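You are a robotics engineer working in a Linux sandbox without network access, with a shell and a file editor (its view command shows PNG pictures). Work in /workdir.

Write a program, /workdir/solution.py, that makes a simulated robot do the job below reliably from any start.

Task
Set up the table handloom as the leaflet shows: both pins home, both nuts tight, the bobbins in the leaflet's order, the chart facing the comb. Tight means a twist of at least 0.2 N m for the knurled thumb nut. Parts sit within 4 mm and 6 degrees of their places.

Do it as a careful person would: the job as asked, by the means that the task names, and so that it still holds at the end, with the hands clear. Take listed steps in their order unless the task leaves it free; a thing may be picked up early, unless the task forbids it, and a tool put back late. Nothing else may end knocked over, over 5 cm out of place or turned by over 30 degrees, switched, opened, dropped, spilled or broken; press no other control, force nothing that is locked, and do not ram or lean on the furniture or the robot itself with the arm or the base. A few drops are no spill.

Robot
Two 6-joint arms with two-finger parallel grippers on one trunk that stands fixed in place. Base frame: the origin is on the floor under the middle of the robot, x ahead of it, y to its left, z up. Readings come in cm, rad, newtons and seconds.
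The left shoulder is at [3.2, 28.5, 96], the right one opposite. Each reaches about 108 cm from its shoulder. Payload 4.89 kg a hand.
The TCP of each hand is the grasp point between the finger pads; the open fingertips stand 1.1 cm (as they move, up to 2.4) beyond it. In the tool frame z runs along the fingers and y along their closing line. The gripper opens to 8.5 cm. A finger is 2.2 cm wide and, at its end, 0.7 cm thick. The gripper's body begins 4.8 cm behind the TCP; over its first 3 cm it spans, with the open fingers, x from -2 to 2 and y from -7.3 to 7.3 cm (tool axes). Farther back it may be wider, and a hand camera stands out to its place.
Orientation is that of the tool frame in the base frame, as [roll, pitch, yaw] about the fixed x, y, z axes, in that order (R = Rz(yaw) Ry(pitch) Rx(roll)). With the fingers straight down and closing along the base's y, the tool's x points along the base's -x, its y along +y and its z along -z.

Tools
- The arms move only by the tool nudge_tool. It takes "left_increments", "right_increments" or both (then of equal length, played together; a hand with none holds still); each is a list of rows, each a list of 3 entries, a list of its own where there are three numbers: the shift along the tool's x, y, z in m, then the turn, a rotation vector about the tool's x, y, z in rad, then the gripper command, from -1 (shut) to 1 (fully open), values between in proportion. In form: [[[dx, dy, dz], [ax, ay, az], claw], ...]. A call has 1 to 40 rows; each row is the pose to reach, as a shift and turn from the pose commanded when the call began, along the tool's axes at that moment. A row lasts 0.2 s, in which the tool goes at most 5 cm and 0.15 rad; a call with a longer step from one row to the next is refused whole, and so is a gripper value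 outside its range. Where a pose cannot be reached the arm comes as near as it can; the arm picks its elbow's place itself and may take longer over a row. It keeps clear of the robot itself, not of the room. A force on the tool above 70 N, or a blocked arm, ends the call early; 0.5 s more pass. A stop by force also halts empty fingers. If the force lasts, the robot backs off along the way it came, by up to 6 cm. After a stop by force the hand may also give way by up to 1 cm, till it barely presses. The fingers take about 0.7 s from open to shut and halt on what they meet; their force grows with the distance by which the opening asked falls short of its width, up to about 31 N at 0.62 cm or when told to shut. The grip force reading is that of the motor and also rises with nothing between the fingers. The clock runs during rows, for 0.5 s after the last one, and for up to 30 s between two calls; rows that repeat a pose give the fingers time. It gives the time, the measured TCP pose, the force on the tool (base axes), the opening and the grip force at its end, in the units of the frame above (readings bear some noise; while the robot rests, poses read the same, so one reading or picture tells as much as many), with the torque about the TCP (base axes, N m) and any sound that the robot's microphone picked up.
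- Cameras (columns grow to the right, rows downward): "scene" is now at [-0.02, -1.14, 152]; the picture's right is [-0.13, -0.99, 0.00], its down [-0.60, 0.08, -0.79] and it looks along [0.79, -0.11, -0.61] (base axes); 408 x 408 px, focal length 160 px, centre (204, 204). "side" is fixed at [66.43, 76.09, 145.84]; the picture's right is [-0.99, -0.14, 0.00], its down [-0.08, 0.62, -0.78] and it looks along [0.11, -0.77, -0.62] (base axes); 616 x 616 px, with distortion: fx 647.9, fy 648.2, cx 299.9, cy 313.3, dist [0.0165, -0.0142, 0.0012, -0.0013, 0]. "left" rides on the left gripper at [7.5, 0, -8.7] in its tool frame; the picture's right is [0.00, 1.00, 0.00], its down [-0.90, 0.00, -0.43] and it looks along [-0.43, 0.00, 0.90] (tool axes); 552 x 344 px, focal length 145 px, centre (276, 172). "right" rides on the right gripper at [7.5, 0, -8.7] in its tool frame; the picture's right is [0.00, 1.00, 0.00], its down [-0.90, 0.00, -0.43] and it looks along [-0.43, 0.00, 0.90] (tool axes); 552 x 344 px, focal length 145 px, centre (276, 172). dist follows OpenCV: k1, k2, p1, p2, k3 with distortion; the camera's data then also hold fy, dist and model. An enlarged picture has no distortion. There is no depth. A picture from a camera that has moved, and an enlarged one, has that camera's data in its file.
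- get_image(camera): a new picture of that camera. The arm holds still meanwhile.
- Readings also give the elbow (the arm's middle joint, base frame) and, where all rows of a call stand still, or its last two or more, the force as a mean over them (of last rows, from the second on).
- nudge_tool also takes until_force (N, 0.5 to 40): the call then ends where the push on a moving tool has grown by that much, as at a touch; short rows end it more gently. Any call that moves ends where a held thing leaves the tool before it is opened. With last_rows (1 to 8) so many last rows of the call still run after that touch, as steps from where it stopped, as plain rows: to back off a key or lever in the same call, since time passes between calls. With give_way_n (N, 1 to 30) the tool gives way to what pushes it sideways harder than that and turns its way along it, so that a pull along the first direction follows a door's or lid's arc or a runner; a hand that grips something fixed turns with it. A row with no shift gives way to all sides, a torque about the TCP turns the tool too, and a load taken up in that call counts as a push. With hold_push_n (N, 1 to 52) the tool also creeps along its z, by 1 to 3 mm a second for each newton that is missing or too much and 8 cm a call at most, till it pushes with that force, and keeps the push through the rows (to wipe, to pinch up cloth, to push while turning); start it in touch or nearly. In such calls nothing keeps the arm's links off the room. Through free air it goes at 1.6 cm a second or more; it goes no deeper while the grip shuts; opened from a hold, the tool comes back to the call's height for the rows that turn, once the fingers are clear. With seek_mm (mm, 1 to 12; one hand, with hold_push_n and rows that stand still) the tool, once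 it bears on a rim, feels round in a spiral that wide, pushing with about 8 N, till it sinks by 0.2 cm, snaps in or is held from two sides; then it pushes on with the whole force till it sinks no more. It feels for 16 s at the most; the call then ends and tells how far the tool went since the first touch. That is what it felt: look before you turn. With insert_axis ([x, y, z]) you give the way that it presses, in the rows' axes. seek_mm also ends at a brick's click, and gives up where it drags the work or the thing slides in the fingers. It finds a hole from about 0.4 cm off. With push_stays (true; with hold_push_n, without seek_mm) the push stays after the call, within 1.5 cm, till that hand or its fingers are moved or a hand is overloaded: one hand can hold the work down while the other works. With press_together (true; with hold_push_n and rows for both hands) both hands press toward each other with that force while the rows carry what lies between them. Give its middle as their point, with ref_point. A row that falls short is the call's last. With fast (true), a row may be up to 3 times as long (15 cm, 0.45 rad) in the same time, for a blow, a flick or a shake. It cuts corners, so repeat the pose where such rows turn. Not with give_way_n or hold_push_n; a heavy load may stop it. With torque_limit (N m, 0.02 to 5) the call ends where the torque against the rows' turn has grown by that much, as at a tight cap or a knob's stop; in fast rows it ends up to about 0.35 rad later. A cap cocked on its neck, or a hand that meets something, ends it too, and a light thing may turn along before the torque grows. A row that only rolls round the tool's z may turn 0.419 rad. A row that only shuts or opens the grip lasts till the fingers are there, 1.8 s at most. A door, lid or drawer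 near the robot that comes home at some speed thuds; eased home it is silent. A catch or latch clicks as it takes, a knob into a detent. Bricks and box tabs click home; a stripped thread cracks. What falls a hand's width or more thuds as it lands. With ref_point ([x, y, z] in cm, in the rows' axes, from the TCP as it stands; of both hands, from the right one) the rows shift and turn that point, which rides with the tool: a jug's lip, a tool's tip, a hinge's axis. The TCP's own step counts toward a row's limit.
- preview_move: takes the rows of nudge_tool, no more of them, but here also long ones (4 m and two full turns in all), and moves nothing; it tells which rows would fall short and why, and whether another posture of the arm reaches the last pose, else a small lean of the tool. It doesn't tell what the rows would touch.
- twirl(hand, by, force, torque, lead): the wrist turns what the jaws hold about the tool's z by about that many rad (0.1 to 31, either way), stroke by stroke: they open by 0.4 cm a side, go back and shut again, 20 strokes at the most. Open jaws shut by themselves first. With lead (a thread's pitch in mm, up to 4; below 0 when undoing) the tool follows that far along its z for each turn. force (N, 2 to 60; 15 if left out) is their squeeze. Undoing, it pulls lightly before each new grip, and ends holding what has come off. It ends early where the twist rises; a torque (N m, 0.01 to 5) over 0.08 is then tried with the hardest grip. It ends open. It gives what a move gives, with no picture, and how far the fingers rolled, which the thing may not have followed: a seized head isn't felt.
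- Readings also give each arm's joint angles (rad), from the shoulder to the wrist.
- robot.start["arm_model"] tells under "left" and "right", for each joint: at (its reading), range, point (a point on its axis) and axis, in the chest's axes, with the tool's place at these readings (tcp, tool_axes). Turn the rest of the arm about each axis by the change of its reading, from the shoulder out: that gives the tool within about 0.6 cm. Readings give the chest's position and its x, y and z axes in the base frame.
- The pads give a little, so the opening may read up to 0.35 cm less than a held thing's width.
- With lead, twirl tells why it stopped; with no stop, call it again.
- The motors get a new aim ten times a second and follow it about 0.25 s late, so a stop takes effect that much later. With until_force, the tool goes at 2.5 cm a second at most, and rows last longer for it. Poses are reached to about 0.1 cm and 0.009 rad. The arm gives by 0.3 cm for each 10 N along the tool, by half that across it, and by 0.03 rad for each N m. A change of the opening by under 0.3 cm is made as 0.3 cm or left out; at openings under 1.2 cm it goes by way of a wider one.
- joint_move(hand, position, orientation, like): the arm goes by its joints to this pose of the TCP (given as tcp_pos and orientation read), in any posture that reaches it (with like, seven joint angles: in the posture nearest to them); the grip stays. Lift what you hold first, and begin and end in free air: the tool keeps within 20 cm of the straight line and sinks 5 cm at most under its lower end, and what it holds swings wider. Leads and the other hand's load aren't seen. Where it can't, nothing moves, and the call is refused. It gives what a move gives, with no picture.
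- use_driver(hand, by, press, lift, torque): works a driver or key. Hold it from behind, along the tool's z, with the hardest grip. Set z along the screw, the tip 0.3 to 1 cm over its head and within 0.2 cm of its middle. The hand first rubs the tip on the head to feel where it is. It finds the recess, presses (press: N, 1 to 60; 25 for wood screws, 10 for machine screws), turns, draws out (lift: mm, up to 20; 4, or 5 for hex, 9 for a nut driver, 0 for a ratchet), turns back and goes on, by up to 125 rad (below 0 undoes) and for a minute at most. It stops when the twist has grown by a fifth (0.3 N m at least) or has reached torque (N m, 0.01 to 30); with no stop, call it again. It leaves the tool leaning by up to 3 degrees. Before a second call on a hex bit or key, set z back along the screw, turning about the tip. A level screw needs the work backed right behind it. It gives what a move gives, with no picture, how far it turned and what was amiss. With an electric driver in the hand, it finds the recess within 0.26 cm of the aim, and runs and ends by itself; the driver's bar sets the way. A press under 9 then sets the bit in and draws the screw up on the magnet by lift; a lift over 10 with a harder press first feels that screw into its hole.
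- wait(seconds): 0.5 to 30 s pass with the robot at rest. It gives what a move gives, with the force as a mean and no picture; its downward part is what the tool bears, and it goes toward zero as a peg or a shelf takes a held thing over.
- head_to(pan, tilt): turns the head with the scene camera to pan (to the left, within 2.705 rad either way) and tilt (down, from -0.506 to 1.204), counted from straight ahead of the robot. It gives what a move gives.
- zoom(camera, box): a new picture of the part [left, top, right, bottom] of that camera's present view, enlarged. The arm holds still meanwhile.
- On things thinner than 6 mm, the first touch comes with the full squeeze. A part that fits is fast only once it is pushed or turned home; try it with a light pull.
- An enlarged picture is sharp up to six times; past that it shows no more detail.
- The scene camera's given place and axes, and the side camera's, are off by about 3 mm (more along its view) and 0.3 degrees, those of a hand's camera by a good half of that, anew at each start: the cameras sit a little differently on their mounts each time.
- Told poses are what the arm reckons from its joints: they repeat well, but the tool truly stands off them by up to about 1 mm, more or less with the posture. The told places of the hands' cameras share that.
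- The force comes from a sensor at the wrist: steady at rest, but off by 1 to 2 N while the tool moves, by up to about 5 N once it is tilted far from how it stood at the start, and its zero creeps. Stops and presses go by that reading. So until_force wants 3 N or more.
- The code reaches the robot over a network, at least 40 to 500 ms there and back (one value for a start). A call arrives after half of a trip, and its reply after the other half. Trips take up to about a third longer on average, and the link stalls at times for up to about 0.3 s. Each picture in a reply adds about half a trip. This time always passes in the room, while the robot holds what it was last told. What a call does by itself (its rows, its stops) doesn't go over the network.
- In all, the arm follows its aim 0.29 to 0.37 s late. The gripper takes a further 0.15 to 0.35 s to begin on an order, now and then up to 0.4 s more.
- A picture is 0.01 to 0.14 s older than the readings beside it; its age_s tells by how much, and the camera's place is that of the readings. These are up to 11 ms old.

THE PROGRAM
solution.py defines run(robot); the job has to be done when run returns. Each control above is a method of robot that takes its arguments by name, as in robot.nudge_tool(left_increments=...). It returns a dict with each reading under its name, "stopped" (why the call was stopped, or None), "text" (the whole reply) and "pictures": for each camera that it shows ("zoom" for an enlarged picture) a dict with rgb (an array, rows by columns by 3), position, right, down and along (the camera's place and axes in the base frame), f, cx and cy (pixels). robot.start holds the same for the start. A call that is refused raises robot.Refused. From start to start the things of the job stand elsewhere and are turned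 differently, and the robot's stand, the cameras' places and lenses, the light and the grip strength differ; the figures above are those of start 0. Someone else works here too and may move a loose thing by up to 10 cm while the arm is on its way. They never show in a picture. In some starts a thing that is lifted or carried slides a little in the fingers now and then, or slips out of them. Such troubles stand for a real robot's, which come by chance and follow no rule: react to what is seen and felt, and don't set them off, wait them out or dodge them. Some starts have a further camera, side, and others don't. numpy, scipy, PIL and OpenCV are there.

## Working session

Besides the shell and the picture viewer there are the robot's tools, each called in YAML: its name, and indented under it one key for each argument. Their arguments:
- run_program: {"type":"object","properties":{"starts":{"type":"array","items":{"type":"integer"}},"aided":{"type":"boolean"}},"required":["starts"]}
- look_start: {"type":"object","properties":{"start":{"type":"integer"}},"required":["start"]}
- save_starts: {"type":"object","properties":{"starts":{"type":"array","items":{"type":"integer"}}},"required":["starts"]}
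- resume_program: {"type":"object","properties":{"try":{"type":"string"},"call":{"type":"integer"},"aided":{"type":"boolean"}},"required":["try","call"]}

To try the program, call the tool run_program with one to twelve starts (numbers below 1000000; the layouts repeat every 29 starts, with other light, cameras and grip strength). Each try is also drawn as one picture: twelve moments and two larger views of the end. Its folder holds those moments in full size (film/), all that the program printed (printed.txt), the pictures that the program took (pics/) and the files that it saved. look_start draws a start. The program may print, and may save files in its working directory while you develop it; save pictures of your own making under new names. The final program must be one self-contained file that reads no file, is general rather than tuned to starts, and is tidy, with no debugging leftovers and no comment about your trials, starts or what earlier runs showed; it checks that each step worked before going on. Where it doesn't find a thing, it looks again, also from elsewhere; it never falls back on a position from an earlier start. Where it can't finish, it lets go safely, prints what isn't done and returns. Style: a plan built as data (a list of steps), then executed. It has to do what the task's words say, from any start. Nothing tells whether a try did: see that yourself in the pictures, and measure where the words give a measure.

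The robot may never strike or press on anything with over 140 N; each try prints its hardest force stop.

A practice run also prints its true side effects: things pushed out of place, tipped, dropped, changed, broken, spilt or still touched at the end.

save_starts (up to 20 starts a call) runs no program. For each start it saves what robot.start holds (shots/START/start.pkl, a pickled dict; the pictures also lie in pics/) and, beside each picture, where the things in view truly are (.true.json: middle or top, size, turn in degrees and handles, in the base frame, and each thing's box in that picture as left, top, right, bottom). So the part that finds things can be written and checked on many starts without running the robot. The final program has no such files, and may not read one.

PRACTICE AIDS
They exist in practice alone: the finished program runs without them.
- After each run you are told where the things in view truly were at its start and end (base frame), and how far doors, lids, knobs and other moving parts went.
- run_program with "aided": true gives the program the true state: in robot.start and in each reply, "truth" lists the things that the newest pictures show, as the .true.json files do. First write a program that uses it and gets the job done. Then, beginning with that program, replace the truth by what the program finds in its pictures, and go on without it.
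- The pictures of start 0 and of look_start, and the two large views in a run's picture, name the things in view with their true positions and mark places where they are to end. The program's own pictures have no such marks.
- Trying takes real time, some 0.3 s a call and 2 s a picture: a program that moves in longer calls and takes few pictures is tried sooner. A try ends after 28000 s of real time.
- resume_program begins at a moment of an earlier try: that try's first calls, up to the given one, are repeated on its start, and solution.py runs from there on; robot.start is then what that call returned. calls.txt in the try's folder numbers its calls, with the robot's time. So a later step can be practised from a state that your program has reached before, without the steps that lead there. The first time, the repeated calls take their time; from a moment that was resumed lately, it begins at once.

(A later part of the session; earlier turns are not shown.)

```bash
cd /workdir; cat src/f_survey.py; cat dev/full.py dev/debug.py dev/upto.py dev/x.py dev/build.py dev/L dev/sub.py
```

```text
# ---------------------------------------------------------------- finding the kit and reading the leaflet

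FIXTURES = (BASE, HOLDER, RACK, LEAFLET)
PARTS = ((UPRIGHT, 2, HOLDER), (CHART, 1, HOLDER), (COMB, 1, HOLDER), (BOBBIN, 6, HOLDER), (PIN, 2, HOLDER),
         (NUT, 2, HOLDER), (RAIL, 1, RACK), (BEAM, 2, RACK), (ROD, 2, RACK))
TABLE_LOW, TABLE_HIGH = np.array([55, -65, TABLE_TOP]), np.array([126, 60, TABLE_TOP])
OVERLOOKS = ((78, 27, 0, 10), (70, 38, -25, 20), (82, 18, 20, 15))
COARSE, WIDE = (0.6, 0.3, 0.15, 0.08), (0.8, 0.5, 0.3, 0.15, 0.08, 0.06)
CERTAIN, SURE, DOUBTFUL = 0.56, 0.45, 0.3


def overlook(arm, number):
    x, y, yaw, lean = OVERLOOKS[number]
    return shift(x, y * arm.side, TABLE_TOP + 36) @ tool_axes(yaw * arm.side, lean)


def calibrate(bench):
    """Finds how each hand's camera sits on its mount by where it sees the open fingers, against two backgrounds."""
    for arm in bench.arms:
        pads, mount, views = Body(np.eye(4), shape=pads_shape()), arm.camera.mount, []
        for tool in (arm.pose, overlook(arm, 0)):
            bench.travel(arm, tool)
            views.append(View(arm.camera.picture(around(carry(arm.pose, pads.shape.edges[:, :3]), 0.7)), mount, []))
            views[-1].told = inverse(arm.pose) @ views[-1].told
        adjust([mount], [pads], views, [], (0.3, 0.2, 0.15, 0.08, 0.06, 0.04))
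        if pads.support > DOUBTFUL:
            mount.put(mount.pose, CALIBRATED, pivot=carry(inverse(LENS), Z))
        else:
            mount.put(np.eye(4), HAND_CAMERA)
    bench.achieved.add('calibrated')


def overview(bench, number):
    """Pictures of the whole table from both hands, held high over it, and from the head."""
    for arm in bench.arms:
        bench.travel(arm, overlook(arm, number))
    shots = [(arm.camera, 3, [(x, y * arm.side, TABLE_TOP) for x in (56, 102) for y in (-12, 62)]) for arm in bench.arms]
    shots.append((bench.head, 4, [(x, y, TABLE_TOP + z) for x, z in ((62, 0), (120, 26)) for y in (-52, 48)]))
    return [View(camera.picture(region, zoom), camera.mount, bench.limbs()) for camera, zoom, region in shots]


def fitted(bench, kind, poses, spread, views):
    """Things of a kind fitted from these first guesses, the best borne out first."""
    things = [Body(pose, spread, kind.shape, kind.name, kind) for pose in poses]
    for thing in things:
        adjust([thing], [thing], views, bench.things, COARSE)
    return sorted(things, key=lambda thing: 0.06 * (thing.pose[2, 2] < 0.9) - thing.support)


def check_stock(bench, views):
    """Fits the loose things anew, and gives up for lost those that the pictures do not bear out."""
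    for thing in [thing for thing in bench.things if not thing.anchor]:
        adjust([thing], [each for each in bench.things if thing in each.chain()], views, bench.things, COARSE)
        if thing.support < (CERTAIN if thing.elusive else min(DOUBTFUL, 0.4 * thing.shown)):
            bench.lose(thing)


def find_fixtures(bench, views):
    """Finds the base, the trays and the leaflet, which all face the robot, and sets the cameras roughly by them."""
    found = []
    for kind in FIXTURES:
        if not bench.all(kind):
            poses = ways_to_lie(kind, kind.rests, range(-125, -54), 1.0)
            guesses = likely_poses(kind, poses, TABLE_LOW, TABLE_HIGH, 1.0, views, bench.things, 6)
            found.append(fitted(bench, kind, guesses, FLAT, views)[0])
            bench.things.append(found[-1])
    if found:
        mounts = [] if 'aligned' in bench.achieved else [view.mount for view in views]
        adjust(found + mounts, found, views, bench.things, WIDE)
    bench.things = [thing for thing in bench.things if thing not in found or thing.support > DOUBTFUL]
    for base in set(bench.all(BASE)) & set(found):
        base.put(base.pose, STANDING)
        bench.loom['base'] = base
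        for part in set(bench.loom.values()) - {base}:
            part.anchor = base


def guesses_for(bench, kind, tray, count, views):
    """Batches of poses in which a missing part may be, the likeliest batch first."""
    up, lost = PLATE_TOP * Z, [thing for thing in bench.lost if thing.kind is kind]
    yield [pose for thing in lost for pose in (thing.origin, thing.goal) if pose is not None], astray(kind)
    boxes = [(thing.middle - 14, thing.middle + 14, 0 * Z, up) for thing in lost]
    for tray in bench.all(tray):
        if tray.kind is HOLDER:
            yield [tray.pose @ shift(x, y, TRAY_FLOOR) for name, x, y in POCKETS if name == kind.name], ON_TABLE
            boxes.append((tray.middle - 16, tray.middle + 16, TRAY_FLOOR * Z, TRAY_FLOOR * Z))
        else:
            boxes.append((tray.middle - (16, 32, 0), tray.middle + (16, 20, 0), 0 * Z, TRAY_RIM * Z))
    step = 0.7 if kind.shape.reach > 10 else 0.45
    known = [thing for thing in bench.things if thing.kind not in (BASE, HOLDER, RACK)]
    for low, high, foot, top in boxes + [(TABLE_LOW, TABLE_HIGH, 0 * Z, up)]:
        low, high = (np.clip(corner, TABLE_LOW, TABLE_HIGH) for corner in (low, high))
        poses = ways_to_lie(kind, kind.rests, range(360), step)
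        yield likely_poses(kind, poses, low + foot, high + top, step, views, known, count + 6), astray(kind) if any(top - foot) else ON_TABLE


def is_plausible(bench, part):
    """Whether a part in this pose would be in its seat or clear of the others, and have something under it."""
    goals = [thing.goal for thing in bench.lost if thing.kind is part.kind and thing.goal is not None]
    seated = any(misplacement(part.kind, part.pose, goal) < 1 for goal in goals)
    others = bench.all(part.kind) if seated else [thing for thing in bench.things if thing.kind not in (HOLDER, RACK)]
    borne = part.support > CERTAIN or bench.room([(part.shape, shift(z=-1) @ part.pose)], bench.obstacles(), 0.2) < 0.2
    return borne and bench.room([(part.shape, part.pose)], [(other.shape, other.pose) for other in others], 0) > -0.25


def hue(view, points, others):
    """The colour that a view shows at those of the points that nothing covers: two tints and a lightness."""
    points = points[view.uncovered(points, others)]
    if len(points) < 8:
        return np.full(3, np.nan)
    red, green, blue = np.log(np.median(view.sample(view.project(points)), axis=0))
    return np.array([red - green, green - blue, 0.4 * (red + green + blue) / 3])


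def ring(radius):
    return [radius * carry(spin, X) for spin in spins(Z, 20)]


def turn_print_out(chart, views):
    """Turns the chart's model round if the pictures show its print on the other side."""
    def facing(view):
        return unit(chart.middle - view.pose[:3, 3]) @ chart.pose[:3, 1]

    view = max(views, key=lambda each: abs(facing(each)))
    field = carry(chart.pose, [(x, 0, z) for x in np.arange(-2.5, 3, 0.5) for z in np.arange(3, 9, 0.5)])
    red, green, _ = np.log(view.sample(view.project(field)).T)
    if (np.std(red - green) > 0.1) != (facing(view) > 0):
        chart.put(chart.pose @ turn(Z, 180), ON_TABLE)


def enlist(bench, candidates, count, least, views):
    """Counts the candidates that the pictures bear out to the things on the bench, till there are enough."""
    for part in candidates:
        if len(bench.all(part.kind)) < count and part.support > least and is_plausible(bench, part):
            if part.kind is CHART:
                turn_print_out(part, views)
            if part.kind is BOBBIN:
                wool = carry(part.pose, [point + height * Z for point in ring(0.8) for height in (1.5, 2.5, 3.5)])
                part.colour = np.nanmedian([hue(view, wool, bench.things) for view in views], axis=0)
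            if part.kind is not BOBBIN or np.isfinite(part.colour).all():
                bench.things.append(part)


def find_parts(bench, views):
    """Searches ever farther for each missing part; short of a certain find, takes the best that has not eluded a hand."""
    def merit(part):
        eluded = any(thing.elusive and np.linalg.norm(thing.middle - part.middle) < 2 for thing in bench.lost)
        return part.support - 0.1 * eluded

    for kind, count, tray in PARTS:
        batches, candidates = guesses_for(bench, kind, tray, count, views), []
        while len(bench.all(kind)) < count and (batch := next(batches, None)):
            found = fitted(bench, kind, *batch, views)
            enlist(bench, found, count, CERTAIN, views)
            candidates += found
        enlist(bench, sorted(candidates, key=merit, reverse=True), count, SURE, views)


def read_leaflet(bench):
    """Reads the colours of the six bobbins, from left to right, off the leaflet's view from above."""
    leaflet, = bench.all(LEAFLET)
    panel = around(carry(leaflet.pose, [on_plan(14 * a, 8 * b) for a, b in SQUARE]), 0.8)
    others, readings = [thing for thing in bench.things if thing is not leaflet], []
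    for camera in [arm.camera for arm in bench.arms] + [bench.head]:
        view, copy = View(camera.picture(panel), camera.mount, bench.limbs()), Body(leaflet.pose, STANDING, leaflet.shape)
        adjust([copy], [copy], [view], others, COARSE)
        dots = [carry(copy.pose, [on_plan(peg + x, y) for x, y, _ in ring(0.85)]) for peg in PEG_XS]
        reading = np.array([hue(view, dot, others) for dot in dots])
        if copy.support > SURE and np.isfinite(reading).all():
            readings.append(reading)
    if readings:
        bench.wanted = np.median(readings, axis=0)


def bobbin_for(bench, peg):
    """The loose bobbin, if there is one, whose colour the leaflet shows on this peg."""
    if bench.wanted is None or not bench.spare(BOBBIN):
        return []
    seen = np.array([bobbin.colour for bobbin in bench.spare(BOBBIN)])
    cast = np.mean([bobbin.colour for bobbin in bench.all(BOBBIN)], axis=0) - bench.wanted.mean(0)
    pegs = [each for each in range(len(PEG_XS)) if f'bobbin {each + 1}' not in bench.loom]
    rows, columns = linear_sum_assignment(((seen - cast - bench.wanted[pegs, None]) ** 2).sum(2))
    return [bench.spare(BOBBIN)[column] for row, column in zip(rows, columns) if pegs[row] == peg]


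def align_cameras(bench, views):
    """Turns the three cameras on their mounts till they agree on all that was found."""
    seen = [thing for thing in bench.things if thing.kind not in (HOLDER, RACK, LEAFLET)]
    adjust(seen + [view.mount for view in views], seen, views, bench.things, (0.3, 0.2, 0.15, 0.08, 0.06, 0.04))
    bench.achieved.add('aligned')


def missing(bench):
    counts = [(kind, 1) for kind in (BASE, LEAFLET)] + [(kind, count) for kind, count, _ in PARTS]
    return [kind.name for kind, count in counts if len(bench.all(kind)) < count]


def take_stock(bench):
    """Looks over the table, from one place after another, till nothing is missing."""
    for arm in bench.arms:
        if arm.has_dropped:
            arm.load.put(arm.load.pose, ASTRAY)
            bench.lose(arm.load)
            arm.load = None
    for number in range(len(OVERLOOKS)):
        views = overview(bench, number)
        check_stock(bench, views)
        find_fixtures(bench, views)
        find_parts(bench, views)
        if 'aligned' not in bench.achieved and bench.all(BASE):
            align_cameras(bench, views)
        if bench.wanted is None and bench.all(LEAFLET):
            read_leaflet(bench)
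        if not missing(bench) and bench.wanted is not None:
            bench.lost = []
            break
    if not bench.all(BASE):
        raise Trouble('the base is nowhere to be seen')
    bench.achieved.add('surveyed')

import sys
LOG=open('log.txt','w',buffering=1); _print=print; RESUME=None; SKIP=()
def print(*a,**k):
    k.pop('flush',None); _print(*a,file=LOG,**k)
    if a and str(a[0]).startswith('not done'): a=(a[0],a[1][:40])
    if sys._getframe(1).f_code.co_name in('run','give_up') or str(a[0] if a else '').startswith('!'): _print(*a,**k)
NOW=[0]
_read=Arm.read
def _rd(self,reply): NOW[0]=reply.get('time_s',NOW[0]); return _read(self,reply)
Arm.read=_rd
_twirl=Arm.twirl
def _tw(self,*a):
    r=_twirl(self,*a); print(f'  t{NOW[0]} twirl {r:.2f} {show(self.pose)} gap{self.gap} {self.stopped or ""}'); return r
Arm.twirl=_tw
_bi2=Bench.__init__
def _bi3(self,robot):
    _bi2(self,robot)
    if RESUME: restore(self,RESUME)
Bench.__init__=_bi3
_lose=Bench.lose
def _ls(self,t): print(f'! lost {t.name} {t.support:.2f}/{t.shown:.1f} at {t.middle}'); _lose(self,t)
Bench.lose=_ls
def _tell(name):
    f=globals()[name]
    def g(*a,**k):
        print(f' > {name} t{NOW[0]}',*[x.name for x in a if isinstance(x,(Arm,Body,Seat))]); return f(*a,**k)
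    globals()[name]=g
for _n in('slide','make_room','lay_down','hand_over','find_in_hand','close_in','line_up','set_down'): _tell(_n)
LASTV=[0]; _ov=overview
def overview(*a): LASTV[0]=_ov(*a); return LASTV[0]
def _quiet(name):
    f=globals()[name]
    def g(bench,*a):
        q=QUIET[0]; QUIET[0]=1; part=a[1] if name=='is_seated' else a[0].load; p=part.pose.copy(); S=[]; global adjust; old=adjust
        def adjust(*x,**k): r=old(*x,**k); S.append(round(part.support,2)); LASTF[:]=[x[2],r]; return r
        try: r=f(bench,*a)
        finally: QUIET[0]=q; adjust=old
        print(f'  {name} {part.name} {r} support {part.support:.2f} moved {part.middle-carry(p,part.shape.middle)} {gap_between(p,part.pose)[1]:.1f}deg',np.array(S if len(S)<9 else [S[0],max(S)]))
        if name=='find_in_hand' and len(a)==2: adjust([],[part],a[1],bench.things,(0.04,)) if 0 else PIC(bench,part,a[1])
        return r
    globals()[name]=g
LASTF=[]
def PIC(bench,part,views):
    _count[0]+=1; r=[s for v in views for s in [Sighting(v,part,bench.things)] if len(s.points) and not s.match(0.04)]; print(f'  pic{_count[0]}')
    ims=[overlay(v,r) for v in views[:6]]; h=max(i.shape[0] for i in ims)
    cv2.imwrite(f'fit{_count[0]:03d}.jpg',np.hstack([np.pad(i,((0,h-i.shape[0]),(0,3),(0,0))) for i in ims])[...,::-1],[cv2.IMWRITE_JPEG_QUALITY,85])
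_quiet('is_seated'); _quiet('find_in_hand')
_bo=Bench.back_out
def _bo2(self,arm): print('! back out',arm.name,show(arm.pose)); _bo(self,arm)
Bench.back_out=_bo2
def _wrap(step):
    def act(bench):
        n=bench.robot.n; print(f'== {step.name} call {n} t{NOW[0]} cpu{time.process_time():.0f}')
        pickle.dump(snapshot(bench),open(f'state_{n}.pkl','wb')); QUIET[0]=step is _PLAN[1]
        try: step.act(bench)
        except Trouble: _print(f'[call {n}-{bench.robot.n} t{NOW[0]:.0f}]',end=' '); raise
        except Exception: traceback.print_exc(file=sys.stdout); traceback.print_exc(file=LOG); raise
        finally:
            if step is _PLAN[0] or QUIET[0]: print('  mounts',*[show(a.camera.mount.pose) for a in bench.arms])
            if QUIET[0]:
                print('  stock',' '.join(f'{t.name[:4]}{t.support:.2f}/{t.shown:.1f}' for t in bench.things),'missing',missing(bench))
                cv2.imwrite(f'stock_{n}.jpg',np.vstack([np.pad(i,((0,2),(0,max(0,1700-i.shape[1])),(0,0)))[:,:1700] for i in [overlay(v,[s for t in bench.things for s in [Sighting(v,t,bench.things)] if len(s.points) and not s.match(0.08)]) for v in LASTV[0]]])[...,::-1],[cv2.IMWRITE_JPEG_QUALITY,85])
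    return step._replace(act=act,is_done=lambda b:step.is_done(b) or any(s in step.name for s in SKIP))
_PLAN=PLAN; PLAN=[_wrap(s) for s in PLAN]
_run=run
def run(robot):
    robot=Counted(robot); _run(robot); pickle.dump(snapshot(BENCH[0]),open(f'state_{robot.n}.pkl','wb')); print(f'end call {robot.n} t{NOW[0]} cpu{time.process_time():.0f}')


# ==== DEV ONLY
import os, pickle, time, traceback
np.set_printoptions(precision=2, suppress=True, linewidth=200)
def show(T): return f'{np.round(T[:3,3],2)}{np.round(Rotation.from_matrix(T[:3,:3]).as_euler("xyz",degrees=True),1)}'
_count = [0]
def overlay(view, sightings, up=1.0):
    im = cv2.resize(np.clip(view.tone**2-6,0,255), None, fx=up, fy=up, interpolation=cv2.INTER_CUBIC); im = (255*(np.clip(im,0,255)/255.)**0.7).astype(np.uint8)
    for s in sightings:
        if s.view is view:
            for p, n, w in zip(view.project(carry(s.thing.pose, s.points)), s.normals, s.misses()[1]):
                q = (p+0.5)*up-0.5; t = n[::-1]*(1,-1)*1.2
                cv2.line(im, tuple(((q-t)*16).astype(int)), tuple(((q+t)*16).astype(int)), (0,255,0) if w > .4 else (255,0,255), 1, cv2.LINE_AA, 4)
    return im
_adjust = adjust
QUIET = [0]
def adjust(free, seen, views, others, *a, **k):
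    before = [b.pose.copy() for b in free]
    r = _adjust(free, seen, views, others, *a, **k)
    if QUIET[0]: return r
    _count[0] += 1
    print(f'  fit{_count[0]}', '; '.join(f'{b.name or "cam"} {b.support:.2f}/{b.shown:.1f} d{carry(b.pose,b.pivot)-carry(p,b.pivot)}{np.degrees(to_twist(b.pose@inverse(p))[3:]).round(1)}' for b, p in zip(free, before) if b.name))
    if not os.environ.get('NOPIC'):
        ims = [overlay(v, r) for v in views[:6]]; h = max(i.shape[0] for i in ims)
        cv2.imwrite(f'fit{_count[0]:03d}.jpg', np.hstack([np.pad(i, ((0,h-i.shape[0]),(0,3),(0,0))) for i in ims])[..., ::-1], [cv2.IMWRITE_JPEG_QUALITY, 85])
    return r
_move = Arm.move
def _logged(self, waypoints, *a, **k):
    r = _move(self, waypoints, *a, **k); T = waypoints[-1]
    if 'slip' in r['text'] or 'left the' in r['text']: print('  TEXT', r['text'][-300:])
    if k.get('until_force') or k.get('hold_push_n') or k.get('torque_limit') or self.stopped or VERBOSE:
        print(f'  t{r["time_s"]} {self.name} -> {show(T)} err{self.pose[:3,3]-T[:3,3]} F{r[self.name+"_contact_force"]} gap{self.gap} {self.stopped or ""}')
    return r
Arm.move = _logged
VERBOSE = False
class Counted:
    def __init__(self, robot):
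        self.robot, self.start, self.n = robot, dict(robot.start), 0
        if 'left' not in (self.start.get('pictures') or {}) or 'scene' not in self.start['pictures']:
            self.start['pictures'] = {c: robot.get_image(camera=c)['pictures'][c] for c in ('left', 'right', 'scene')}; self.n = 3
    def __getattr__(self, name):
        f = getattr(self.robot, name)
        if name == 'Refused': return f
        def call(**k):
            self.n += 1; r = f(**k)
            for line in r.get('text', '').split('\n'):
                if 'sound' in line.lower() or 'heard' in line.lower(): print('  SOUND', line[:200])
            return r
        return call
def why(bench, arm, tool):
    names = ['room'] + [t.name for t in bench.things if t is not arm.load] + ['ohand', 'owrist', 'ofore']
    load = [(arm.load.shape, tool @ arm.load.local)] if arm.load else []
    out = []
    for mn, m in zip(['hand', 'wrist', 'fore', 'load'], arm.limbs(tool) + load):
        for n, o in zip(names, bench.obstacles(arm.load) + bench.other(arm).limbs()):
            r = Bench.room([m], [o], 1.8)
            if r < 1.8: out.append(f'{mn}/{n} {r:.2f}')
    p = arm.posture(tool)
    print('   at', show(tool), np.array(p[:4]) if p else None, out)
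_route = Bench.route
def _r(self, arm, target, m):
    r = _route(self, arm, target, m)
    if r is None: why(self, arm, arm.pose); why(self, arm, target)
    elif VERBOSE: print('  route', [p[:3,3].round() for p in r])
    return r
Bench.route = _r
BENCH = [None]; PICS = [0]
_binit = Bench.__init__
def _bi(self, robot): _binit(self, robot); BENCH[0] = self
Bench.__init__ = _bi
_vinit = View.__init__
def _vi(self, picture, *a):
    _vinit(self, picture, *a); self.key = (np.round(picture['position'], 2).tolist(), round(float(picture['f']), 1), round(float(picture['cx']), 1), round(float(picture['cy']), 1))
View.__init__ = _vi
KINDS = {k.name: k for k in globals().copy().values() if isinstance(k, Kind)}
def dump_body(bench, t):
    ref = lambda a: None if a is None else next((arm.name for arm in bench.arms if arm.hand is a), None) or bench.things.index(a)
    return dict(name=t.name, kind=t.kind and t.kind.name, local=t.local, prior=t.prior, anchor=ref(t.anchor), spread=t.spread, pivot=t.pivot,
                extra={k: v for k, v in vars(t).items() if k not in ('name', 'kind', 'local', 'prior', 'anchor', 'spread', 'pivot', 'shape')})
def snapshot(bench):
    return dict(head=bench.head.mount.pose, things=[dump_body(bench, t) for t in bench.things], loom={k: bench.things.index(t) for k, t in bench.loom.items()},
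                arms=[dict(pose=a.pose, gap=a.gap, claw=a.claw, grasp=a.grasp, mount=a.camera.mount.pose, load=a.load and bench.things.index(a.load)) for a in bench.arms],
                extra={k: v for k, v in vars(bench).items() if k in ('wanted', 'achieved')})
def other_shape(name):
    return KINDS[name].shape
def restore(bench, s, poses=False):
    bench.things = [Body(np.eye(4), ASTRAY, KINDS[d['kind']].shape if d['kind'] else other_shape(d['name']), d['name'], KINDS.get(d['kind'])) for d in s['things']]
    for t, d in zip(bench.things, s['things']):
        t.local, t.prior, t.spread, t.pivot = d['local'], d['prior'], d['spread'], d['pivot']; vars(t).update(d['extra'])
        a = d['anchor']; t.anchor = None if a is None else bench.arms[a == 'right'].hand if isinstance(a, str) else bench.things[a]
    bench.loom = {k: bench.things[i] for k, i in s['loom'].items()}; vars(bench).update(s['extra'])
    bench.head.mount.put(s.get('head', bench.head.mount.pose), HEAD_CAMERA)
    for a, d in zip(bench.arms, s['arms']):
        a.claw = d['claw']; a.grasp = d.get('grasp', 0); a.camera.mount.put(d['mount'], CALIBRATED, pivot=carry(inverse(LENS), Z)); a.load = None if d['load'] is None else bench.things[d['load']]
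        if poses: a.hand.local, a.gap = d['pose'], d['gap']
_adjust2 = adjust
def adjust(free, seen, views, others, *a, **k):
    bench = BENCH[0]
    if not QUIET[0] and bench and all(t in bench.things for t in seen) and not os.environ.get('NOPIC'):
        s = snapshot(bench); s.update(free=[bench.things.index(t) for t in free if t in bench.things], seen=[bench.things.index(t) for t in seen],
            views=[(v.key, v.mount.pose, v.mount in free) for v in views])
        pickle.dump(s, open(f'fit{_count[0]+1:03d}.pkl', 'wb'))
    return _adjust2(free, seen, views, others, *a, **k)

def upto(name): del PLAN[next(i for i,s in enumerate(PLAN) if name in s.name)+1:]

def run(robot):
    robot=Counted(robot); bench=Bench(robot); arm=bench.arms[0]; arm.claw=-1; T=arm.pose.copy(); rng=np.random.default_rng(2); R={}
    def tilt():
        r=robot.zoom(camera='scene',box=[150,150,260,260]); t=[t for t in r['truth'] if 'chart' in t['name']]
        return (f"{t[0]['tilt']}"+('' if t[0]['tilt']<2 else 'b' if t[0]['centre'][0]>84.9 else 'f')) if t else '?'
    arm.set_gap(3); foot=shift(84.85,-1.1,75.8); side=T[:3,0]*(1,1,0)
    for rep,up,opening,lean in itertools.product(range(3),(0,1.4,2.6),(1.8,3.2),(-0.8,0,0.8)):
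        U=shift(z=up)@foot@turn(side,lean)@inverse(foot)@T@shift(y=rng.normal()*0.03)
        arm.move([U],pace=1.0); arm.set_gap(0); arm.set_gap(opening); R.setdefault((up,opening,lean),[]).append(tilt())
        if opening<3: arm.set_gap(3.2)
    print('side',side); 
    for k,v in R.items(): print(k,*v)
# build.py [extra files...] [-r state.pkl]
import sys,glob,base64
args=sys.argv[1:]; tail=''
if '-r' in args:
    i=args.index('-r'); tail=f"\nimport base64\nRESUME=pickle.loads(base64.b64decode({base64.b64encode(open(args[i+1],'rb').read())!r}))\n"; del args[i:i+2]
open('/workdir/solution.py','w').write(''.join(open(f).read() for f in sorted(glob.glob('/workdir/src/*.py'))+args)+tail)
#!/bin/bash
# L run from-pattern lines [width]
grep -v "  stock\|  mounts" /workdir/runs/$1/log.txt | awk -v pat="$2" '$0~pat{p=1} p' | grep -v "twirl 1.80" | head -${3:-30} | cut -c1-${4:-200}
def sub(path, old, new, count=1):
    path='/workdir/'+path; s=open(path).read(); assert old in s, (path, old); open(path,'w').write(s.replace(old,new,count))
```

```bash
cd /workdir; ls runs | tail -30; for s in 304 305 306; do echo "#### $s"; dev/L 022_start$s "== put the left pin" 48 230; done
```

```text
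019_start3
019_start7
020_start20
021_start204
021_start205
021_start207
021_start208
021_start209
021_start211
021_start212
021_start213
021_start214
021_start215
021_start216
021_start223
022_start304
022_start305
022_start306
022_start307
022_start308
022_start309
022_start311
022_start312
022_start313
022_start314
022_start315
022_start316
023_start308
024_start308
025_start308
#### 304
== put the left pin in place call 73 t118.0 cpu33
 > close_in t118.0 left
  fit13 pin 0.57/1.7 d[-0.02 -0.01 -0.  ][ 0.1 -0.1  0. ]
  t132.6 left -> [65.73 22.13 77.58][-180.    22.5  -90.9] err[ 0.06 -0.04 -0.03] F[-0.4, -0.8, 0.0] gap2.99 
 > line_up t136.7 left left pin
  fit14 base 0.62/3.8 d[-0.1  -0.04 -0.01][-0.  0. -0.]; pin 0.77/3.0 d[ 0.02  0.   -0.05][-0.  0.  0.]
 > find_in_hand t141.9 left
  find_in_hand pin None support 0.73 moved [-0.03  0.    0.1 ] 0.1deg [0.73 0.73 0.48]
  t148.6 left -> [72.07 13.38 79.52][-180.    22.6 -179.7] err[-0.13  0.   -0.01] F[-2.9, -1.1, -0.1] gap1.61 
  fit15 base 0.68/4.1 d[ 0.07 -0.03  0.04][-0.  -0.  -0.1]; pin 0.75/3.4 d[-0.1  -0.02 -0.07][-0.4  1.9  0.2]
  is_seated pin True support 0.70 moved [ 0.07 -0.01  0.11] 2.1deg [0.71 0.7  0.44 0.4  0.24]
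== put the right pin in place call 90 t152.9 cpu35
 > close_in t152.9 left
  fit16 pin 0.69/1.7 d[-0.01 -0.04 -0.01][-0.1 -0.2 -0.1]
  t166.5 left -> [65.97 35.61 77.58][-180.    22.5  -90.9] err[-0.06 -0.02 -0.02] F[-0.5, -0.9, -0.1] gap2.97 
 > line_up t170.7 left right pin
  fit17 base 0.56/5.8 d[ 0.22  0.04 -0.  ][ 0.   0.  -0.1]; pin 0.69/3.9 d[ 0.21 -0.01 -0.01][-0.  -0.1 -0.2]
 > find_in_hand t176.4 left
  find_in_hand pin None support 0.68 moved [ 0. -0.  0.] 0.0deg [0.68 0.69 0.69]
  t183.1 left -> [72.24 -7.59 79.63][ 180.    22.5 -179.7] err[ 0.02 -0.03  0.03] F[-0.9, -1.6, -1.8] gap1.61 
  fit18 base 0.62/4.2 d[ 0.18  0.02 -0.02][-0.1 -0.1  1.5]; pin 0.72/3.1 d[-0.1   0.1  -0.33][ 1.  -0.9  1.4]
  is_seated pin False support 0.61 moved [-0.21 -0.05  0.25] 1.7deg [0.7  0.4  0.61 0.3  0.24]
put the right pin in place: the right pin is not in its seat
== find the parts and read the leaflet call 107 t187.7 cpu36
== put the right pin in place call 123 t196.9 cpu38
  fit19 base 0.68/4.5 d[ 0.12 -0.1  -0.01][ 0. -0.  0.]; pin 0.81/3.8 d[ 0.06 -0.04 -0.03][0.1 0.7 0.5]
  is_seated pin False support 0.69 moved [-0.04  0.07 -0.03] 2.3deg [0.73 0.39 0.69 0.38 0.29]
 > close_in t208.6 left
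  fit20 pin 0.73/1.6 d[ 0.11  0.09 -0.2 ][ 0.4 -0.5  1. ]
  t221.9 left -> [72.3  -7.65 78.89][ 179.6   30.9 -178.1] err[-0.02  0.02  0.05] F[-0.9, -0.8, 0.4] gap2.97 
 > line_up t227.3 left right pin
  fit21 base 0.60/6.4 d[0.1  0.2  0.06][ 0.1  0.  -0.2]; pin 0.71/3.8 d[0.1  0.06 0.11][ 0.  -0.8 -0.1]
 > find_in_hand t228.4 left
  find_in_hand pin None support 0.70 moved [-0. -0.  0.] 0.0deg [0.7  0.74 0.74 0.33]
  t235.1 left -> [73.   -7.68 79.19][-180.    29.3 -178. ] err[ 0.01  0.03 -0.03] F[-2.2, -1.4, -1.9] gap1.61 
  fit22 base 0.63/4.1 d[ 0.02 -0.    0.03][-0.  -0.   1.3]; pin 0.78/1.6 d[-0.05 -0.06 -0.34][ 0.8 -0.5  0.8]
  is_seated pin True support 0.68 moved [-0.18  0.02  0.37] 0.9deg [0.68 0.5  0.55 0.25 0.2 ]
== put the comb in place call 145 t239.4 cpu40
 > close_in t239.4 left
  fit23 comb 0.74/2.4 d[-0.04  0.03 -0.02][ 0.3 -0.1  0.8]
  t252.7 left -> [79.43 25.32 81.73][180.   15.  178.8] err[ 0.03  0.01 -0.01] F[-0.1, -0.6, 0.4] gap2.97 
 > find_in_hand t256.9 left
  find_in_hand comb None support 0.73 moved [ 0.08 -0.02  0.01] 0.8deg [0.73 0.73 0.59 0.44 0.48 0.4  0.39]
  pic24
 > line_up t256.9 left comb
  fit25 base 0.63/4.4 d[ 0.12 -0.02 -0.02][0.  0.  0.3]; comb 0.81/3.5 d[-0.06 -0.02  0.  ][-0.1 -0.1  0. ]
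 > find_in_hand t262.7 left
  find_in_hand comb None support 0.77 moved [-0.01 -0.    0.06] 0.4deg [0.77 0.78 0.45 0.39 0.38 0.44 0.47]
#### 305
== put the left pin in place call 77 t114.6 cpu34
 > close_in t114.6 left
  fit13 pin 0.71/1.7 d[ 0.1  -0.04  0.  ][ 0.  -0.2 -0.2]
  t128.0 left -> [65.41 16.53 77.61][-180.    22.5  -88.2] err[ 0.01 -0.02  0.05] F[0.7, -1.0, -1.1] gap2.99 
 > line_up t131.7 left left pin
  fit14 base 0.60/6.6 d[-0.06  0.07  0.05][0.  0.  0.1]; pin 0.73/5.0 d[ 0.08  0.02 -0.09][ 0.1 -0.1  0.4]
 > find_in_hand t136.8 left
  find_in_hand pin None support 0.73 moved [ 0.01 -0.   -0.  ] 0.0deg [0.73 0.73]
  t142.3 left -> [77.86  7.32 79.68][-179.7   22.4  176.9] err[-0.11 -0.05  0.01] F[-4.7, 1.5, 0.6] gap1.59 
  fit15 base 0.58/6.8 d[ 0.07 -0.09  0.05][-0.  -0.  -0.4]; pin 0.70/5.4 d[-0.04 -0.06 -0.04][ 0.1  0.  -0.3]
  is_seated pin True support 0.69 moved [-0.01  0.01  0.04] 0.5deg [0.69 0.69 0.4  0.35 0.22]
== put the right pin in place call 95 t146.6 cpu36
 > close_in t146.6 left
  fit16 pin 0.75/1.7 d[ 0.11 -0.03  0.02][ 0.1 -0.2 -0.2]
  t157.3 left -> [64.97 30.04 77.6 ][180.   22.5 -88.2] err[0.04 0.01 0.04] F[0.6, -1.1, -1.4] gap2.99 
 > line_up t160.8 left right pin
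  fit17 base 0.51/5.8 d[-0.02  0.1  -0.01][-0.  -0.1  0. ]; pin 0.66/4.0 d[ 0.08  0.02 -0.1 ][0.1 1.3 0. ]
 > find_in_hand t167.4 left
  find_in_hand pin None support 0.67 moved [ 0.01 -0.   -0.  ] 0.0deg [0.67 0.69 0.68]
  t172.9 left -> [ 76.78 -13.62  79.75][-179.8   23.7  176.9] err[0.06 0.05 0.02] F[-2.8, -1.1, -3.5] gap1.59 
  fit18 base 0.36/6.6 d[ 0.27 -0.05  0.17][ 0.1 -0.1  0. ]; pin 0.68/5.1 d[ 0.15 -0.04  0.08][ 2.3 -2.5  0.4]
  is_seated pin True support 0.69 moved [-0.13 -0.08  0.01] 3.2deg [0.69 0.52 0.33 0.21 0.18]
== put the comb in place call 113 t176.8 cpu38
 > close_in t176.8 left
  fit19 comb 0.79/2.5 d[-0.02  0.07  0.01][-0.1 -0.1  0.4]
  t186.5 left -> [78.82 20.54 81.72][-180.    15.  -178.2] err[0.04 0.1  0.03] F[0.0, -0.5, -0.7] gap2.99 
 > find_in_hand t190.2 left
  find_in_hand comb None support 0.70 moved [ 0.05 -0.04 -0.03] 1.6deg [0.7  0.7  0.7  0.43 0.36 0.43]
  pic20
 > line_up t190.2 left comb
  fit21 base 0.52/7.0 d[ 0.31  0.03 -0.18][0.  0.1 1.9]; comb 0.71/5.8 d[-0.07  0.03  0.01][ 0.5 -0.1  1.5]
 > find_in_hand t194.3 left
  find_in_hand comb None support 0.72 moved [-0.  0.  0.] 0.1deg [0.72 0.72 0.71 0.44 0.35 0.37 0.37]
  fit22 base 0.56/7.1 d[ 0.12 -0.01  0.02][-0.1 -0.   0.3]; comb 0.70/5.8 d[ 0.1  0.  -0. ][-0.1 -0.   0.1]
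 > find_in_hand t196.0 left
  find_in_hand comb None support 0.70 moved [ 0. -0.  0.] 0.0deg [0.7  0.7  0.69 0.35 0.36 0.42]
  t200.3 left -> [76.8  -3.28 82.9 ][-179.8   14.2  179. ] err[0.   0.05 0.04] F[-0.6, -0.1, 0.7] gap1.59 
  fit23 base 0.56/7.3 d[-0.09 -0.03 -0.08][ 0.   0.1 -0. ]; comb 0.67/7.0 d[-0.1  -0.02 -0.11][ 0.  -0.4 -0.2]
  is_seated comb True support 0.66 moved [-0.01 -0.01  0.02] 179.8deg [0.67 0.66 0.38 0.33 0.27 0.44 0.47]
== put the chart in place call 138 t205.1 cpu40
 > close_in t205.1 left
  fit24 chart 0.70/1.2 d[-0.    0.15  0.02][-0.1  0.3  0.1]
  t216.9 left -> [78.78 34.38 83.35][-179.9   30.    92.1] err[ 0.03  0.05 -0.09] F[-0.4, 0.4, 1.5] gap1.77 
 > find_in_hand t220.3 left
  find_in_hand chart None support 0.73 moved [ 0.04 -0.16 -0.13] 0.4deg [0.73 0.73 0.72 0.53 0.51 0.54 0.52]
  pic25
 > line_up t220.3 left chart
  fit26 base 0.59/6.5 d[ 0.01  0.23 -0.01][ 0.  -0.1  0. ]; chart 0.79/5.2 d[-0.02  0.23  0.06][ 0.2  0.1 -0.1]
#### 306
== put the left pin in place call 75 t138.5 cpu53
 > close_in t138.5 left
  fit13 pin 0.59/1.7 d[ 0.06  0.19 -0.26][-1.6 -1.2  0.1]
  t153.4 left -> [68.04 12.82 77.47][-179.4   20.6  -89.7] err[0.02 0.01 0.04] F[0.2, 0.0, 1.1] gap3.0 
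 > line_up t157.4 left left pin
  fit14 base 0.63/6.8 d[ 0.09 -0.01  0.02][-0. -0.  0.]; pin 0.68/4.0 d[-0.06  0.02  0.09][ 0.2 -1.8  0.3]
 > find_in_hand t162.6 left
  find_in_hand pin None support 0.68 moved [-0. -0. -0.] 0.0deg [0.68 0.7  0.6 ]
  t169.4 left -> [76.95  2.98 79.47][-179.8   20.7 -176.1] err[-0.14 -0.03  0.06] F[-3.5, -1.0, 1.9] gap1.61 
  fit15 base 0.63/7.1 d[-0.09  0.01  0.07][ 0.  -0.  -0.2]; pin 0.74/5.5 d[-0.22  0.05 -0.1 ][0.9 0.7 0.8]
  is_seated pin True support 0.73 moved [ 0.   -0.04  0.06] 1.5deg [0.74 0.73 0.36 0.37 0.25]
== put the right pin in place call 93 t174.2 cpu55
 > close_in t174.2 left
  fit16 pin 0.67/1.7 d[ 0.06  0.18 -0.07][-0.2 -0.8  0. ]
  t187.9 left -> [68.06 25.96 77.38][-179.7   29.9  -89.8] err[ 0.04  0.02 -0.1 ] F[0.0, -0.3, 1.3] gap2.95 
put the right pin in place: the fingers missed the pin
== find the parts and read the leaflet call 101 t194.7 cpu55
! lost pin 0.20/5.9 at [68.39 29.98 75.33]
== put the right pin in place call 117 t202.5 cpu59
 > close_in t214.0 left
  fit17 pin 0.58/1.8 d[0.04 0.11 0.02][0.2 1.1 0.1]
  t224.9 left -> [68.25 20.6  77.65][177.7  25.8 -90.8] err[-0.05 -0.03 -0.04] F[0.2, -0.7, 1.7] gap2.95 
 > line_up t228.9 left right pin
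  fit18 base 0.62/6.3 d[ 0.03  0.07 -0.1 ][0.1 0.1 0.1]; pin 0.64/4.0 d[ 0.07  0.03 -0.07][ 0.1  0.3 -0.2]
 > find_in_hand t234.5 left
  find_in_hand pin None support 0.64 moved [0.01 0.   0.  ] 0.0deg [0.64 0.64 0.64]
  t241.2 left -> [ 77.9  -17.93  79.41][-179.9   29.9 -175.9] err[-0.01 -0.02  0.02] F[0.1, -1.8, 0.7] gap1.61 
  fit19 base 0.58/6.8 d[ 0.08 -0.07  0.06][-0.  -0.1  0.9]; pin 0.70/3.9 d[-0.28 -0.12 -0.02][ 0.  -1.7 -0.5]
  is_seated pin True support 0.70 moved [ 0.07  0.07 -0.02] 2.0deg [0.7  0.51 0.51 0.23 0.19]
== put the comb in place call 135 t245.5 cpu60
 > close_in t245.5 left
  fit20 comb 0.77/2.5 d[-0.07  0.01  0.03][ 0.  -0.1 -0.2]
  t259.3 left -> [81.61 16.01 81.72][-180.    15.   179.7] err[-0.04 -0.03 -0.04] F[0.2, -1.0, 0.9] gap2.95 
 > find_in_hand t263.4 left
  find_in_hand comb None support 0.72 moved [ 0.02 -0.01 -0.02] 1.3deg [0.72 0.73 0.72 0.4  0.45 0.45 0.45]
  pic21
 > line_up t263.4 left comb
  fit22 base 0.57/7.4 d[ 0.11  0.01 -0.01][-0.  0.  0.]; comb 0.70/6.1 d[-0.01  0.01  0.03][0.4 0.  2.5]
 > find_in_hand t269.6 left
  find_in_hand comb None support 0.70 moved [-0.  0. -0.] 0.0deg [0.7  0.7  0.32 0.36 0.37 0.39 0.37]
  t275.2 left -> [76.36 -7.63 82.77][-179.4   14.3 -176.4] err[-0.   -0.02  0.12] F[0.2, -1.0, 3.1] gap1.61 
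  fit23 base 0.59/7.5 d[-0.02 -0.03 -0.08][-0.   0.1 -0.1]; comb 0.67/7.1 d[-0.05 -0.07 -0.08][-0.2 -0.1 -1.4]
  is_seated comb True support 0.68 moved [ 0.01  0.01 -0.01] 179.2deg [0.68 0.68 0.39 0.38 0.32 0.47 0.48]
== put the chart in place call 156 t280.6 cpu63
 > close_in t280.6 left
  fit24 chart 0.76/1.2 d[-0.08  0.08  0.05][-0.   0.1 -0.1]
  t295.0 left -> [81.92 29.79 83.35][-180.    30.    89.9] err[ 0.04 -0.   -0.05] F[1.5, 0.2, 0.0] gap1.85 
 > find_in_hand t299.1 left
```

```bash
cd /workdir; for r in runs/022_*; do echo "## $r"; awk '/== put the (left|right) pin/{p=1} /== put the comb/{p=0} p' $r/log.txt | grep -B2 "is_seated pin" | grep -v "^--" | grep -v "fit.*pin" | cut -c1-140; done; cat dev/h1.py; cat dev/v.py
```

```text
## runs/022_start304
  t148.6 left -> [72.07 13.38 79.52][-180.    22.6 -179.7] err[-0.13  0.   -0.01] F[-2.9, -1.1, -0.1] gap1.61 
  is_seated pin True support 0.70 moved [ 0.07 -0.01  0.11] 2.1deg [0.71 0.7  0.44 0.4  0.24]
  t183.1 left -> [72.24 -7.59 79.63][ 180.    22.5 -179.7] err[ 0.02 -0.03  0.03] F[-0.9, -1.6, -1.8] gap1.61 
  is_seated pin False support 0.61 moved [-0.21 -0.05  0.25] 1.7deg [0.7  0.4  0.61 0.3  0.24]
== put the right pin in place call 123 t196.9 cpu38
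  is_seated pin False support 0.69 moved [-0.04  0.07 -0.03] 2.3deg [0.73 0.39 0.69 0.38 0.29]
  t235.1 left -> [73.   -7.68 79.19][-180.    29.3 -178. ] err[ 0.01  0.03 -0.03] F[-2.2, -1.4, -1.9] gap1.61 
  is_seated pin True support 0.68 moved [-0.18  0.02  0.37] 0.9deg [0.68 0.5  0.55 0.25 0.2 ]
## runs/022_start305
  t142.3 left -> [77.86  7.32 79.68][-179.7   22.4  176.9] err[-0.11 -0.05  0.01] F[-4.7, 1.5, 0.6] gap1.59 
  is_seated pin True support 0.69 moved [-0.01  0.01  0.04] 0.5deg [0.69 0.69 0.4  0.35 0.22]
  t172.9 left -> [ 76.78 -13.62  79.75][-179.8   23.7  176.9] err[0.06 0.05 0.02] F[-2.8, -1.1, -3.5] gap1.59 
  is_seated pin True support 0.69 moved [-0.13 -0.08  0.01] 3.2deg [0.69 0.52 0.33 0.21 0.18]
## runs/022_start306
  t169.4 left -> [76.95  2.98 79.47][-179.8   20.7 -176.1] err[-0.14 -0.03  0.06] F[-3.5, -1.0, 1.9] gap1.61 
  is_seated pin True support 0.73 moved [ 0.   -0.04  0.06] 1.5deg [0.74 0.73 0.36 0.37 0.25]
  t241.2 left -> [ 77.9  -17.93  79.41][-179.9   29.9 -175.9] err[-0.01 -0.02  0.02] F[0.1, -1.8, 0.7] gap1.61 
  is_seated pin True support 0.70 moved [ 0.07  0.07 -0.02] 2.0deg [0.7  0.51 0.51 0.23 0.19]
## runs/022_start307
  t135.6 left -> [72.7  -0.48 79.63][-180.    22.4  179.7] err[-0.1  -0.1   0.04] F[-4.6, 0.2, 2.2] gap1.6 
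  is_seated pin True support 0.72 moved [-0.02  0.02  0.  ] 0.9deg [0.73 0.72 0.43 0.4  0.27]
  t170.3 left -> [ 72.42 -21.37  79.57][-180.    22.7  179.2] err[-0.07 -0.09  0.02] F[-3.5, -0.3, 2.1] gap1.6 
  is_seated pin True support 0.68 moved [-0.02 -0.05  0.02] 1.4deg [0.7  0.68 0.46 0.33 0.21]
## runs/022_start308
  t157.4 left -> [72.83  7.43 79.57][-179.8   22.2 -170. ] err[-0.11 -0.01  0.08] F[-5.0, 0.1, 0.9] gap1.6 
  is_seated pin True support 0.69 moved [ 0.02 -0.16  0.11] 3.0deg [0.73 0.69 0.38 0.35 0.25]
  t193.2 left -> [ 76.32 -13.23  79.6 ][-180.    22.7 -170.6] err[-0.08 -0.04 -0.01] F[-2.9, 1.1, -0.2] gap1.6 
  is_seated pin True support 0.73 moved [-0.02 -0.07  0.15] 1.6deg [0.77 0.73 0.36 0.27 0.19]
## runs/022_start309
  t169.4 left -> [78.8   9.51 79.63][-179.9   21.8 -179.6] err[-0.11 -0.06  0.01] F[-4.0, 0.8, 0.9] gap1.6 
  is_seated pin True support 0.73 moved [ 0.01 -0.03  0.04] 1.4deg [0.74 0.73 0.42 0.34 0.26]
  t202.1 left -> [ 78.93 -11.34  79.57][180.   22.4 179.6] err[-0.13 -0.01  0.01] F[-4.1, -2.4, 1.0] gap1.6 
  is_seated pin True support 0.72 moved [-0.03 -0.05  0.1 ] 0.8deg [0.75 0.72 0.4  0.32 0.2 ]
## runs/022_start311
  t166.3 left -> [76.03 -3.87 79.53][-180.    22.5 -170.2] err[-0.12 -0.02  0.01] F[-6.5, -0.6, 1.5] gap1.6 
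  is_seated pin True support 0.74 moved [-0.   -0.06  0.06] 1.3deg [0.76 0.74 0.39 0.38 0.24]
  t229.2 right -> [ 79.55 -24.59  79.5 ][ 179.9   22.9 -171.2] err[-0.11  0.03  0.06] F[-4.1, -1.4, 0.0] gap1.6 
  is_seated pin True support 0.67 moved [-0.08 -0.   -0.05] 1.6deg [0.68 0.67 0.36 0.33 0.24]
## runs/022_start312
  t127.8 left -> [73.89  8.45 79.56][-179.9   22.2 -174. ] err[-0.16 -0.04  0.05] F[-2.8, 1.9, 0.9] gap1.61 
  is_seated pin True support 0.73 moved [ 0.02 -0.02  0.04] 1.2deg [0.74 0.73 0.37 0.33 0.23]
  t158.7 left -> [ 76.07 -12.35  79.68][ 179.9   22.7 -174.5] err[-0.11 -0.09  0.04] F[-3.5, 0.1, 0.1] gap1.61 
  is_seated pin True support 0.73 moved [-0.04  0.03  0.07] 0.9deg [0.76 0.73 0.31 0.27 0.19]
## runs/022_start313
  t159.4 left -> [76.62 -4.91 79.52][-179.9   22.4 -165.8] err[-0.11 -0.08  0.04] F[-4.1, 0.6, 1.0] gap1.59 
  is_seated pin True support 0.61 moved [-0.26 -0.03  0.31] 2.2deg [0.61 0.61 0.35 0.32 0.21]
  t223.3 right -> [ 81.8  -25.36  79.48][ 180.    22.8 -166.4] err[-0.08 -0.05  0.  ] F[-3.2, 0.0, 0.8] gap1.59 
  is_seated pin True support 0.70 moved [-0.05  0.05  0.03] 1.6deg [0.72 0.7  0.36 0.33 0.2 ]
## runs/022_start314
  t154.8 left -> [70.12 12.72 79.65][-180.    22.1  178.5] err[-0.12  0.03 -0.05] F[-3.6, -0.8, -0.2] gap1.6 
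  is_seated pin True support 0.63 moved [ 0.19  0.04 -0.08] 2.1deg [0.65 0.63 0.4  0.36 0.22]
  t192.7 left -> [69.54 -8.16 79.61][-179.9   23.1  177.9] err[-0.18  0.02  0.05] F[-3.8, -1.1, -1.3] gap1.6 
  is_seated pin True support 0.59 moved [-0.38 -0.1   0.42] 3.2deg [0.63 0.59 0.35 0.32 0.21]
## runs/022_start315
  t117.1 left -> [76.06  8.48 79.58][-179.9   21.7 -179.6] err[-0.05  0.02  0.08] F[-3.2, -0.8, 0.6] gap1.58 
  is_seated pin True support 0.68 moved [ 0.02 -0.07  0.03] 2.0deg [0.69 0.68 0.37 0.35 0.21]
  t148.8 left -> [ 76.05 -12.48  79.54][-180.    22.9  179.6] err[-0.18  0.01 -0.03] F[-3.2, -2.0, 0.1] gap1.58 
  is_seated pin True support 0.75 moved [-0.02 -0.    0.01] 0.3deg [0.76 0.75 0.41 0.36 0.22]
## runs/022_start316
  t142.9 left -> [68.53 17.22 79.59][-179.9   22.4  178.3] err[-0.14 -0.01 -0.05] F[-5.4, 0.3, 1.6] gap1.6 
  is_seated pin True support 0.71 moved [-0.02 -0.02  0.02] 0.7deg [0.72 0.71 0.39 0.34 0.21]
  t177.8 left -> [68.19 -3.68 79.65][-179.9   22.7  177.9] err[-0.17  0.02  0.03] F[-5.5, -1.1, 1.1] gap1.6 
  is_seated pin True support 0.71 moved [-0.05 -0.11  0.12] 2.2deg [0.71 0.71 0.38 0.31 0.22]
exec(open('/workdir/dev/v.py').read())
os.environ['NOPIC']='1'; QUIET[0]=1
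SEATS={s.name:s for s in FRAME+NUTS+BOBBINS}
def checks(run):
    L=open(f'/workdir/runs/{run}/log.txt').read().split('\n'); out=[]
    for i,l in enumerate(L):
        if l.startswith(' > check_seated'):
            name=next(n for n in SEATS if re.search(r't[\d.]+ (left|right) '+n+' ',l)); out.append((name,int(re.match(r'\s*fit(\d+)',L[i+1])[1]),False))
        if l.startswith('== inspect'): k=int(re.match(r'\s*fit(\d+)',L[i+1])[1]); out+=[('chart',k,True),('comb',k,True)]
    return out
def refit(run,k):
    bench,views,free,seen=load_fit(run,k); shared={}
    _adjust(free+[v.mount for v in views if v.free],seen,views,bench.things); return bench,views,free
def trial(bench,part,pose,spread,views):
    part.put(pose,spread,bench.base,np.zeros(3) if spread is ON_LOOM else None); _adjust([part],[part],views,bench.things,(0.15,0.1,0.06,0.04)); return part.support
if __name__=='__main__':
  for run in sys.argv[2:]:
    for name,k,insp in checks(run):
        if not re.search(sys.argv[1],name): continue
        bench,views,free=refit(run,k); seat=SEATS[name]; part=bench.loom[name] if insp else free[1]; home=seat_pose(bench,seat); p0=part.pose.copy()
        out=unit(carry(rigid(axes=bench.base.pose[:3,:3]),seat.way[-1]))
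        r=[trial(bench,part,shift(*s*out)@home,ON_LOOM,views) for s in(0,.4,.8)]
        le=[trial(bench,part,home@turn(X,a),ON_LOOM,views) for a in(-5,5)] if seat.kind in(COMB,CHART) else []
        lo=trial(bench,part,p0,astray(part.kind),views)
        print(run[4:],name,'insp' if insp else '',k,np.array(r),np.array(le),f'loose {lo:.2f}',carry(inverse(home),part.middle)-part.shape.middle,flush=True)
exec(open('/workdir/dev/base.py').read())
from fake import Fake
from PIL import Image
def pics_of(run):
    out=[]
    for j in sorted(glob.glob(f'/workdir/runs/{run}/pics/*.json')):
        if j.endswith('true.json'): continue
        d=json.load(open(j)); d['file']=j[:-4]+'png'; out.append(d)
    return out
_P={}
def load_fit(run,k):
    """bench and views as they were just before fit k"""
    s=pickle.load(open(f'/workdir/runs/{run}/fit{k:03d}.pkl','rb')); st=int(run.split('start')[1])
    f=Fake(st%29); bench=Bench(f); restore(bench,s,poses=True)
    if run not in _P: _P[run]=pics_of(run)
    views=[]
    for key,mount,free in s['views']:
        d=next(d for d in _P[run] if np.allclose(d['position'],key[0],atol=.011) and abs(d['f']-key[1])<.11 and abs(d['cx']-key[2])<.11 and abs(d['cy']-key[3])<.11 and (st:=1) and int(os.path.basename(d['file'])[:3])>=s.get('pic',0))
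        cands=[e for e in _P[run] if all(np.allclose(e[q],d[q],atol=.011) for q in('position','f','cx','cy'))]
        t=os.path.getmtime(f'/workdir/runs/{run}/fit{k:03d}.pkl'); d=cands[0] if len(cands)==1 else min(cands,key=lambda e:abs(os.path.getmtime(e['file'])-t))
        views.append(View(dict(d,rgb=np.float32(Image.open(d['file']).convert('RGB'))),Body(mount,HAND_CAMERA),bench.limbs())); views[-1].free=free
    return bench,views,[bench.things[i] for i in s['free']],[bench.things[i] for i in s['seen']]
def rect(view,pose,xr,zr,s=36,y=0):
    xs=np.arange(xr[0],xr[1],1/s); zs=np.arange(zr[1],zr[0],-1/s); G=np.stack(np.broadcast_arrays(xs[None],y,zs[:,None]),-1)
    im=view.sample(view.project(carry(pose,G.reshape(-1,3))).reshape(len(zs),len(xs),2))**2-6; im=(255*(np.clip(im,0,255)/255)**.7).astype(np.uint8)
    for x in range(math.ceil(xr[0]),math.ceil(xr[1])): cv2.line(im,(round((x-xr[0])*s),0),(round((x-xr[0])*s),8),(0,255,255))
    for z in range(math.ceil(zr[0]),math.ceil(zr[1])): cv2.line(im,(0,round((zr[1]-z)*s)),(8,round((zr[1]-z)*s)),(0,255,255))
    return im
```

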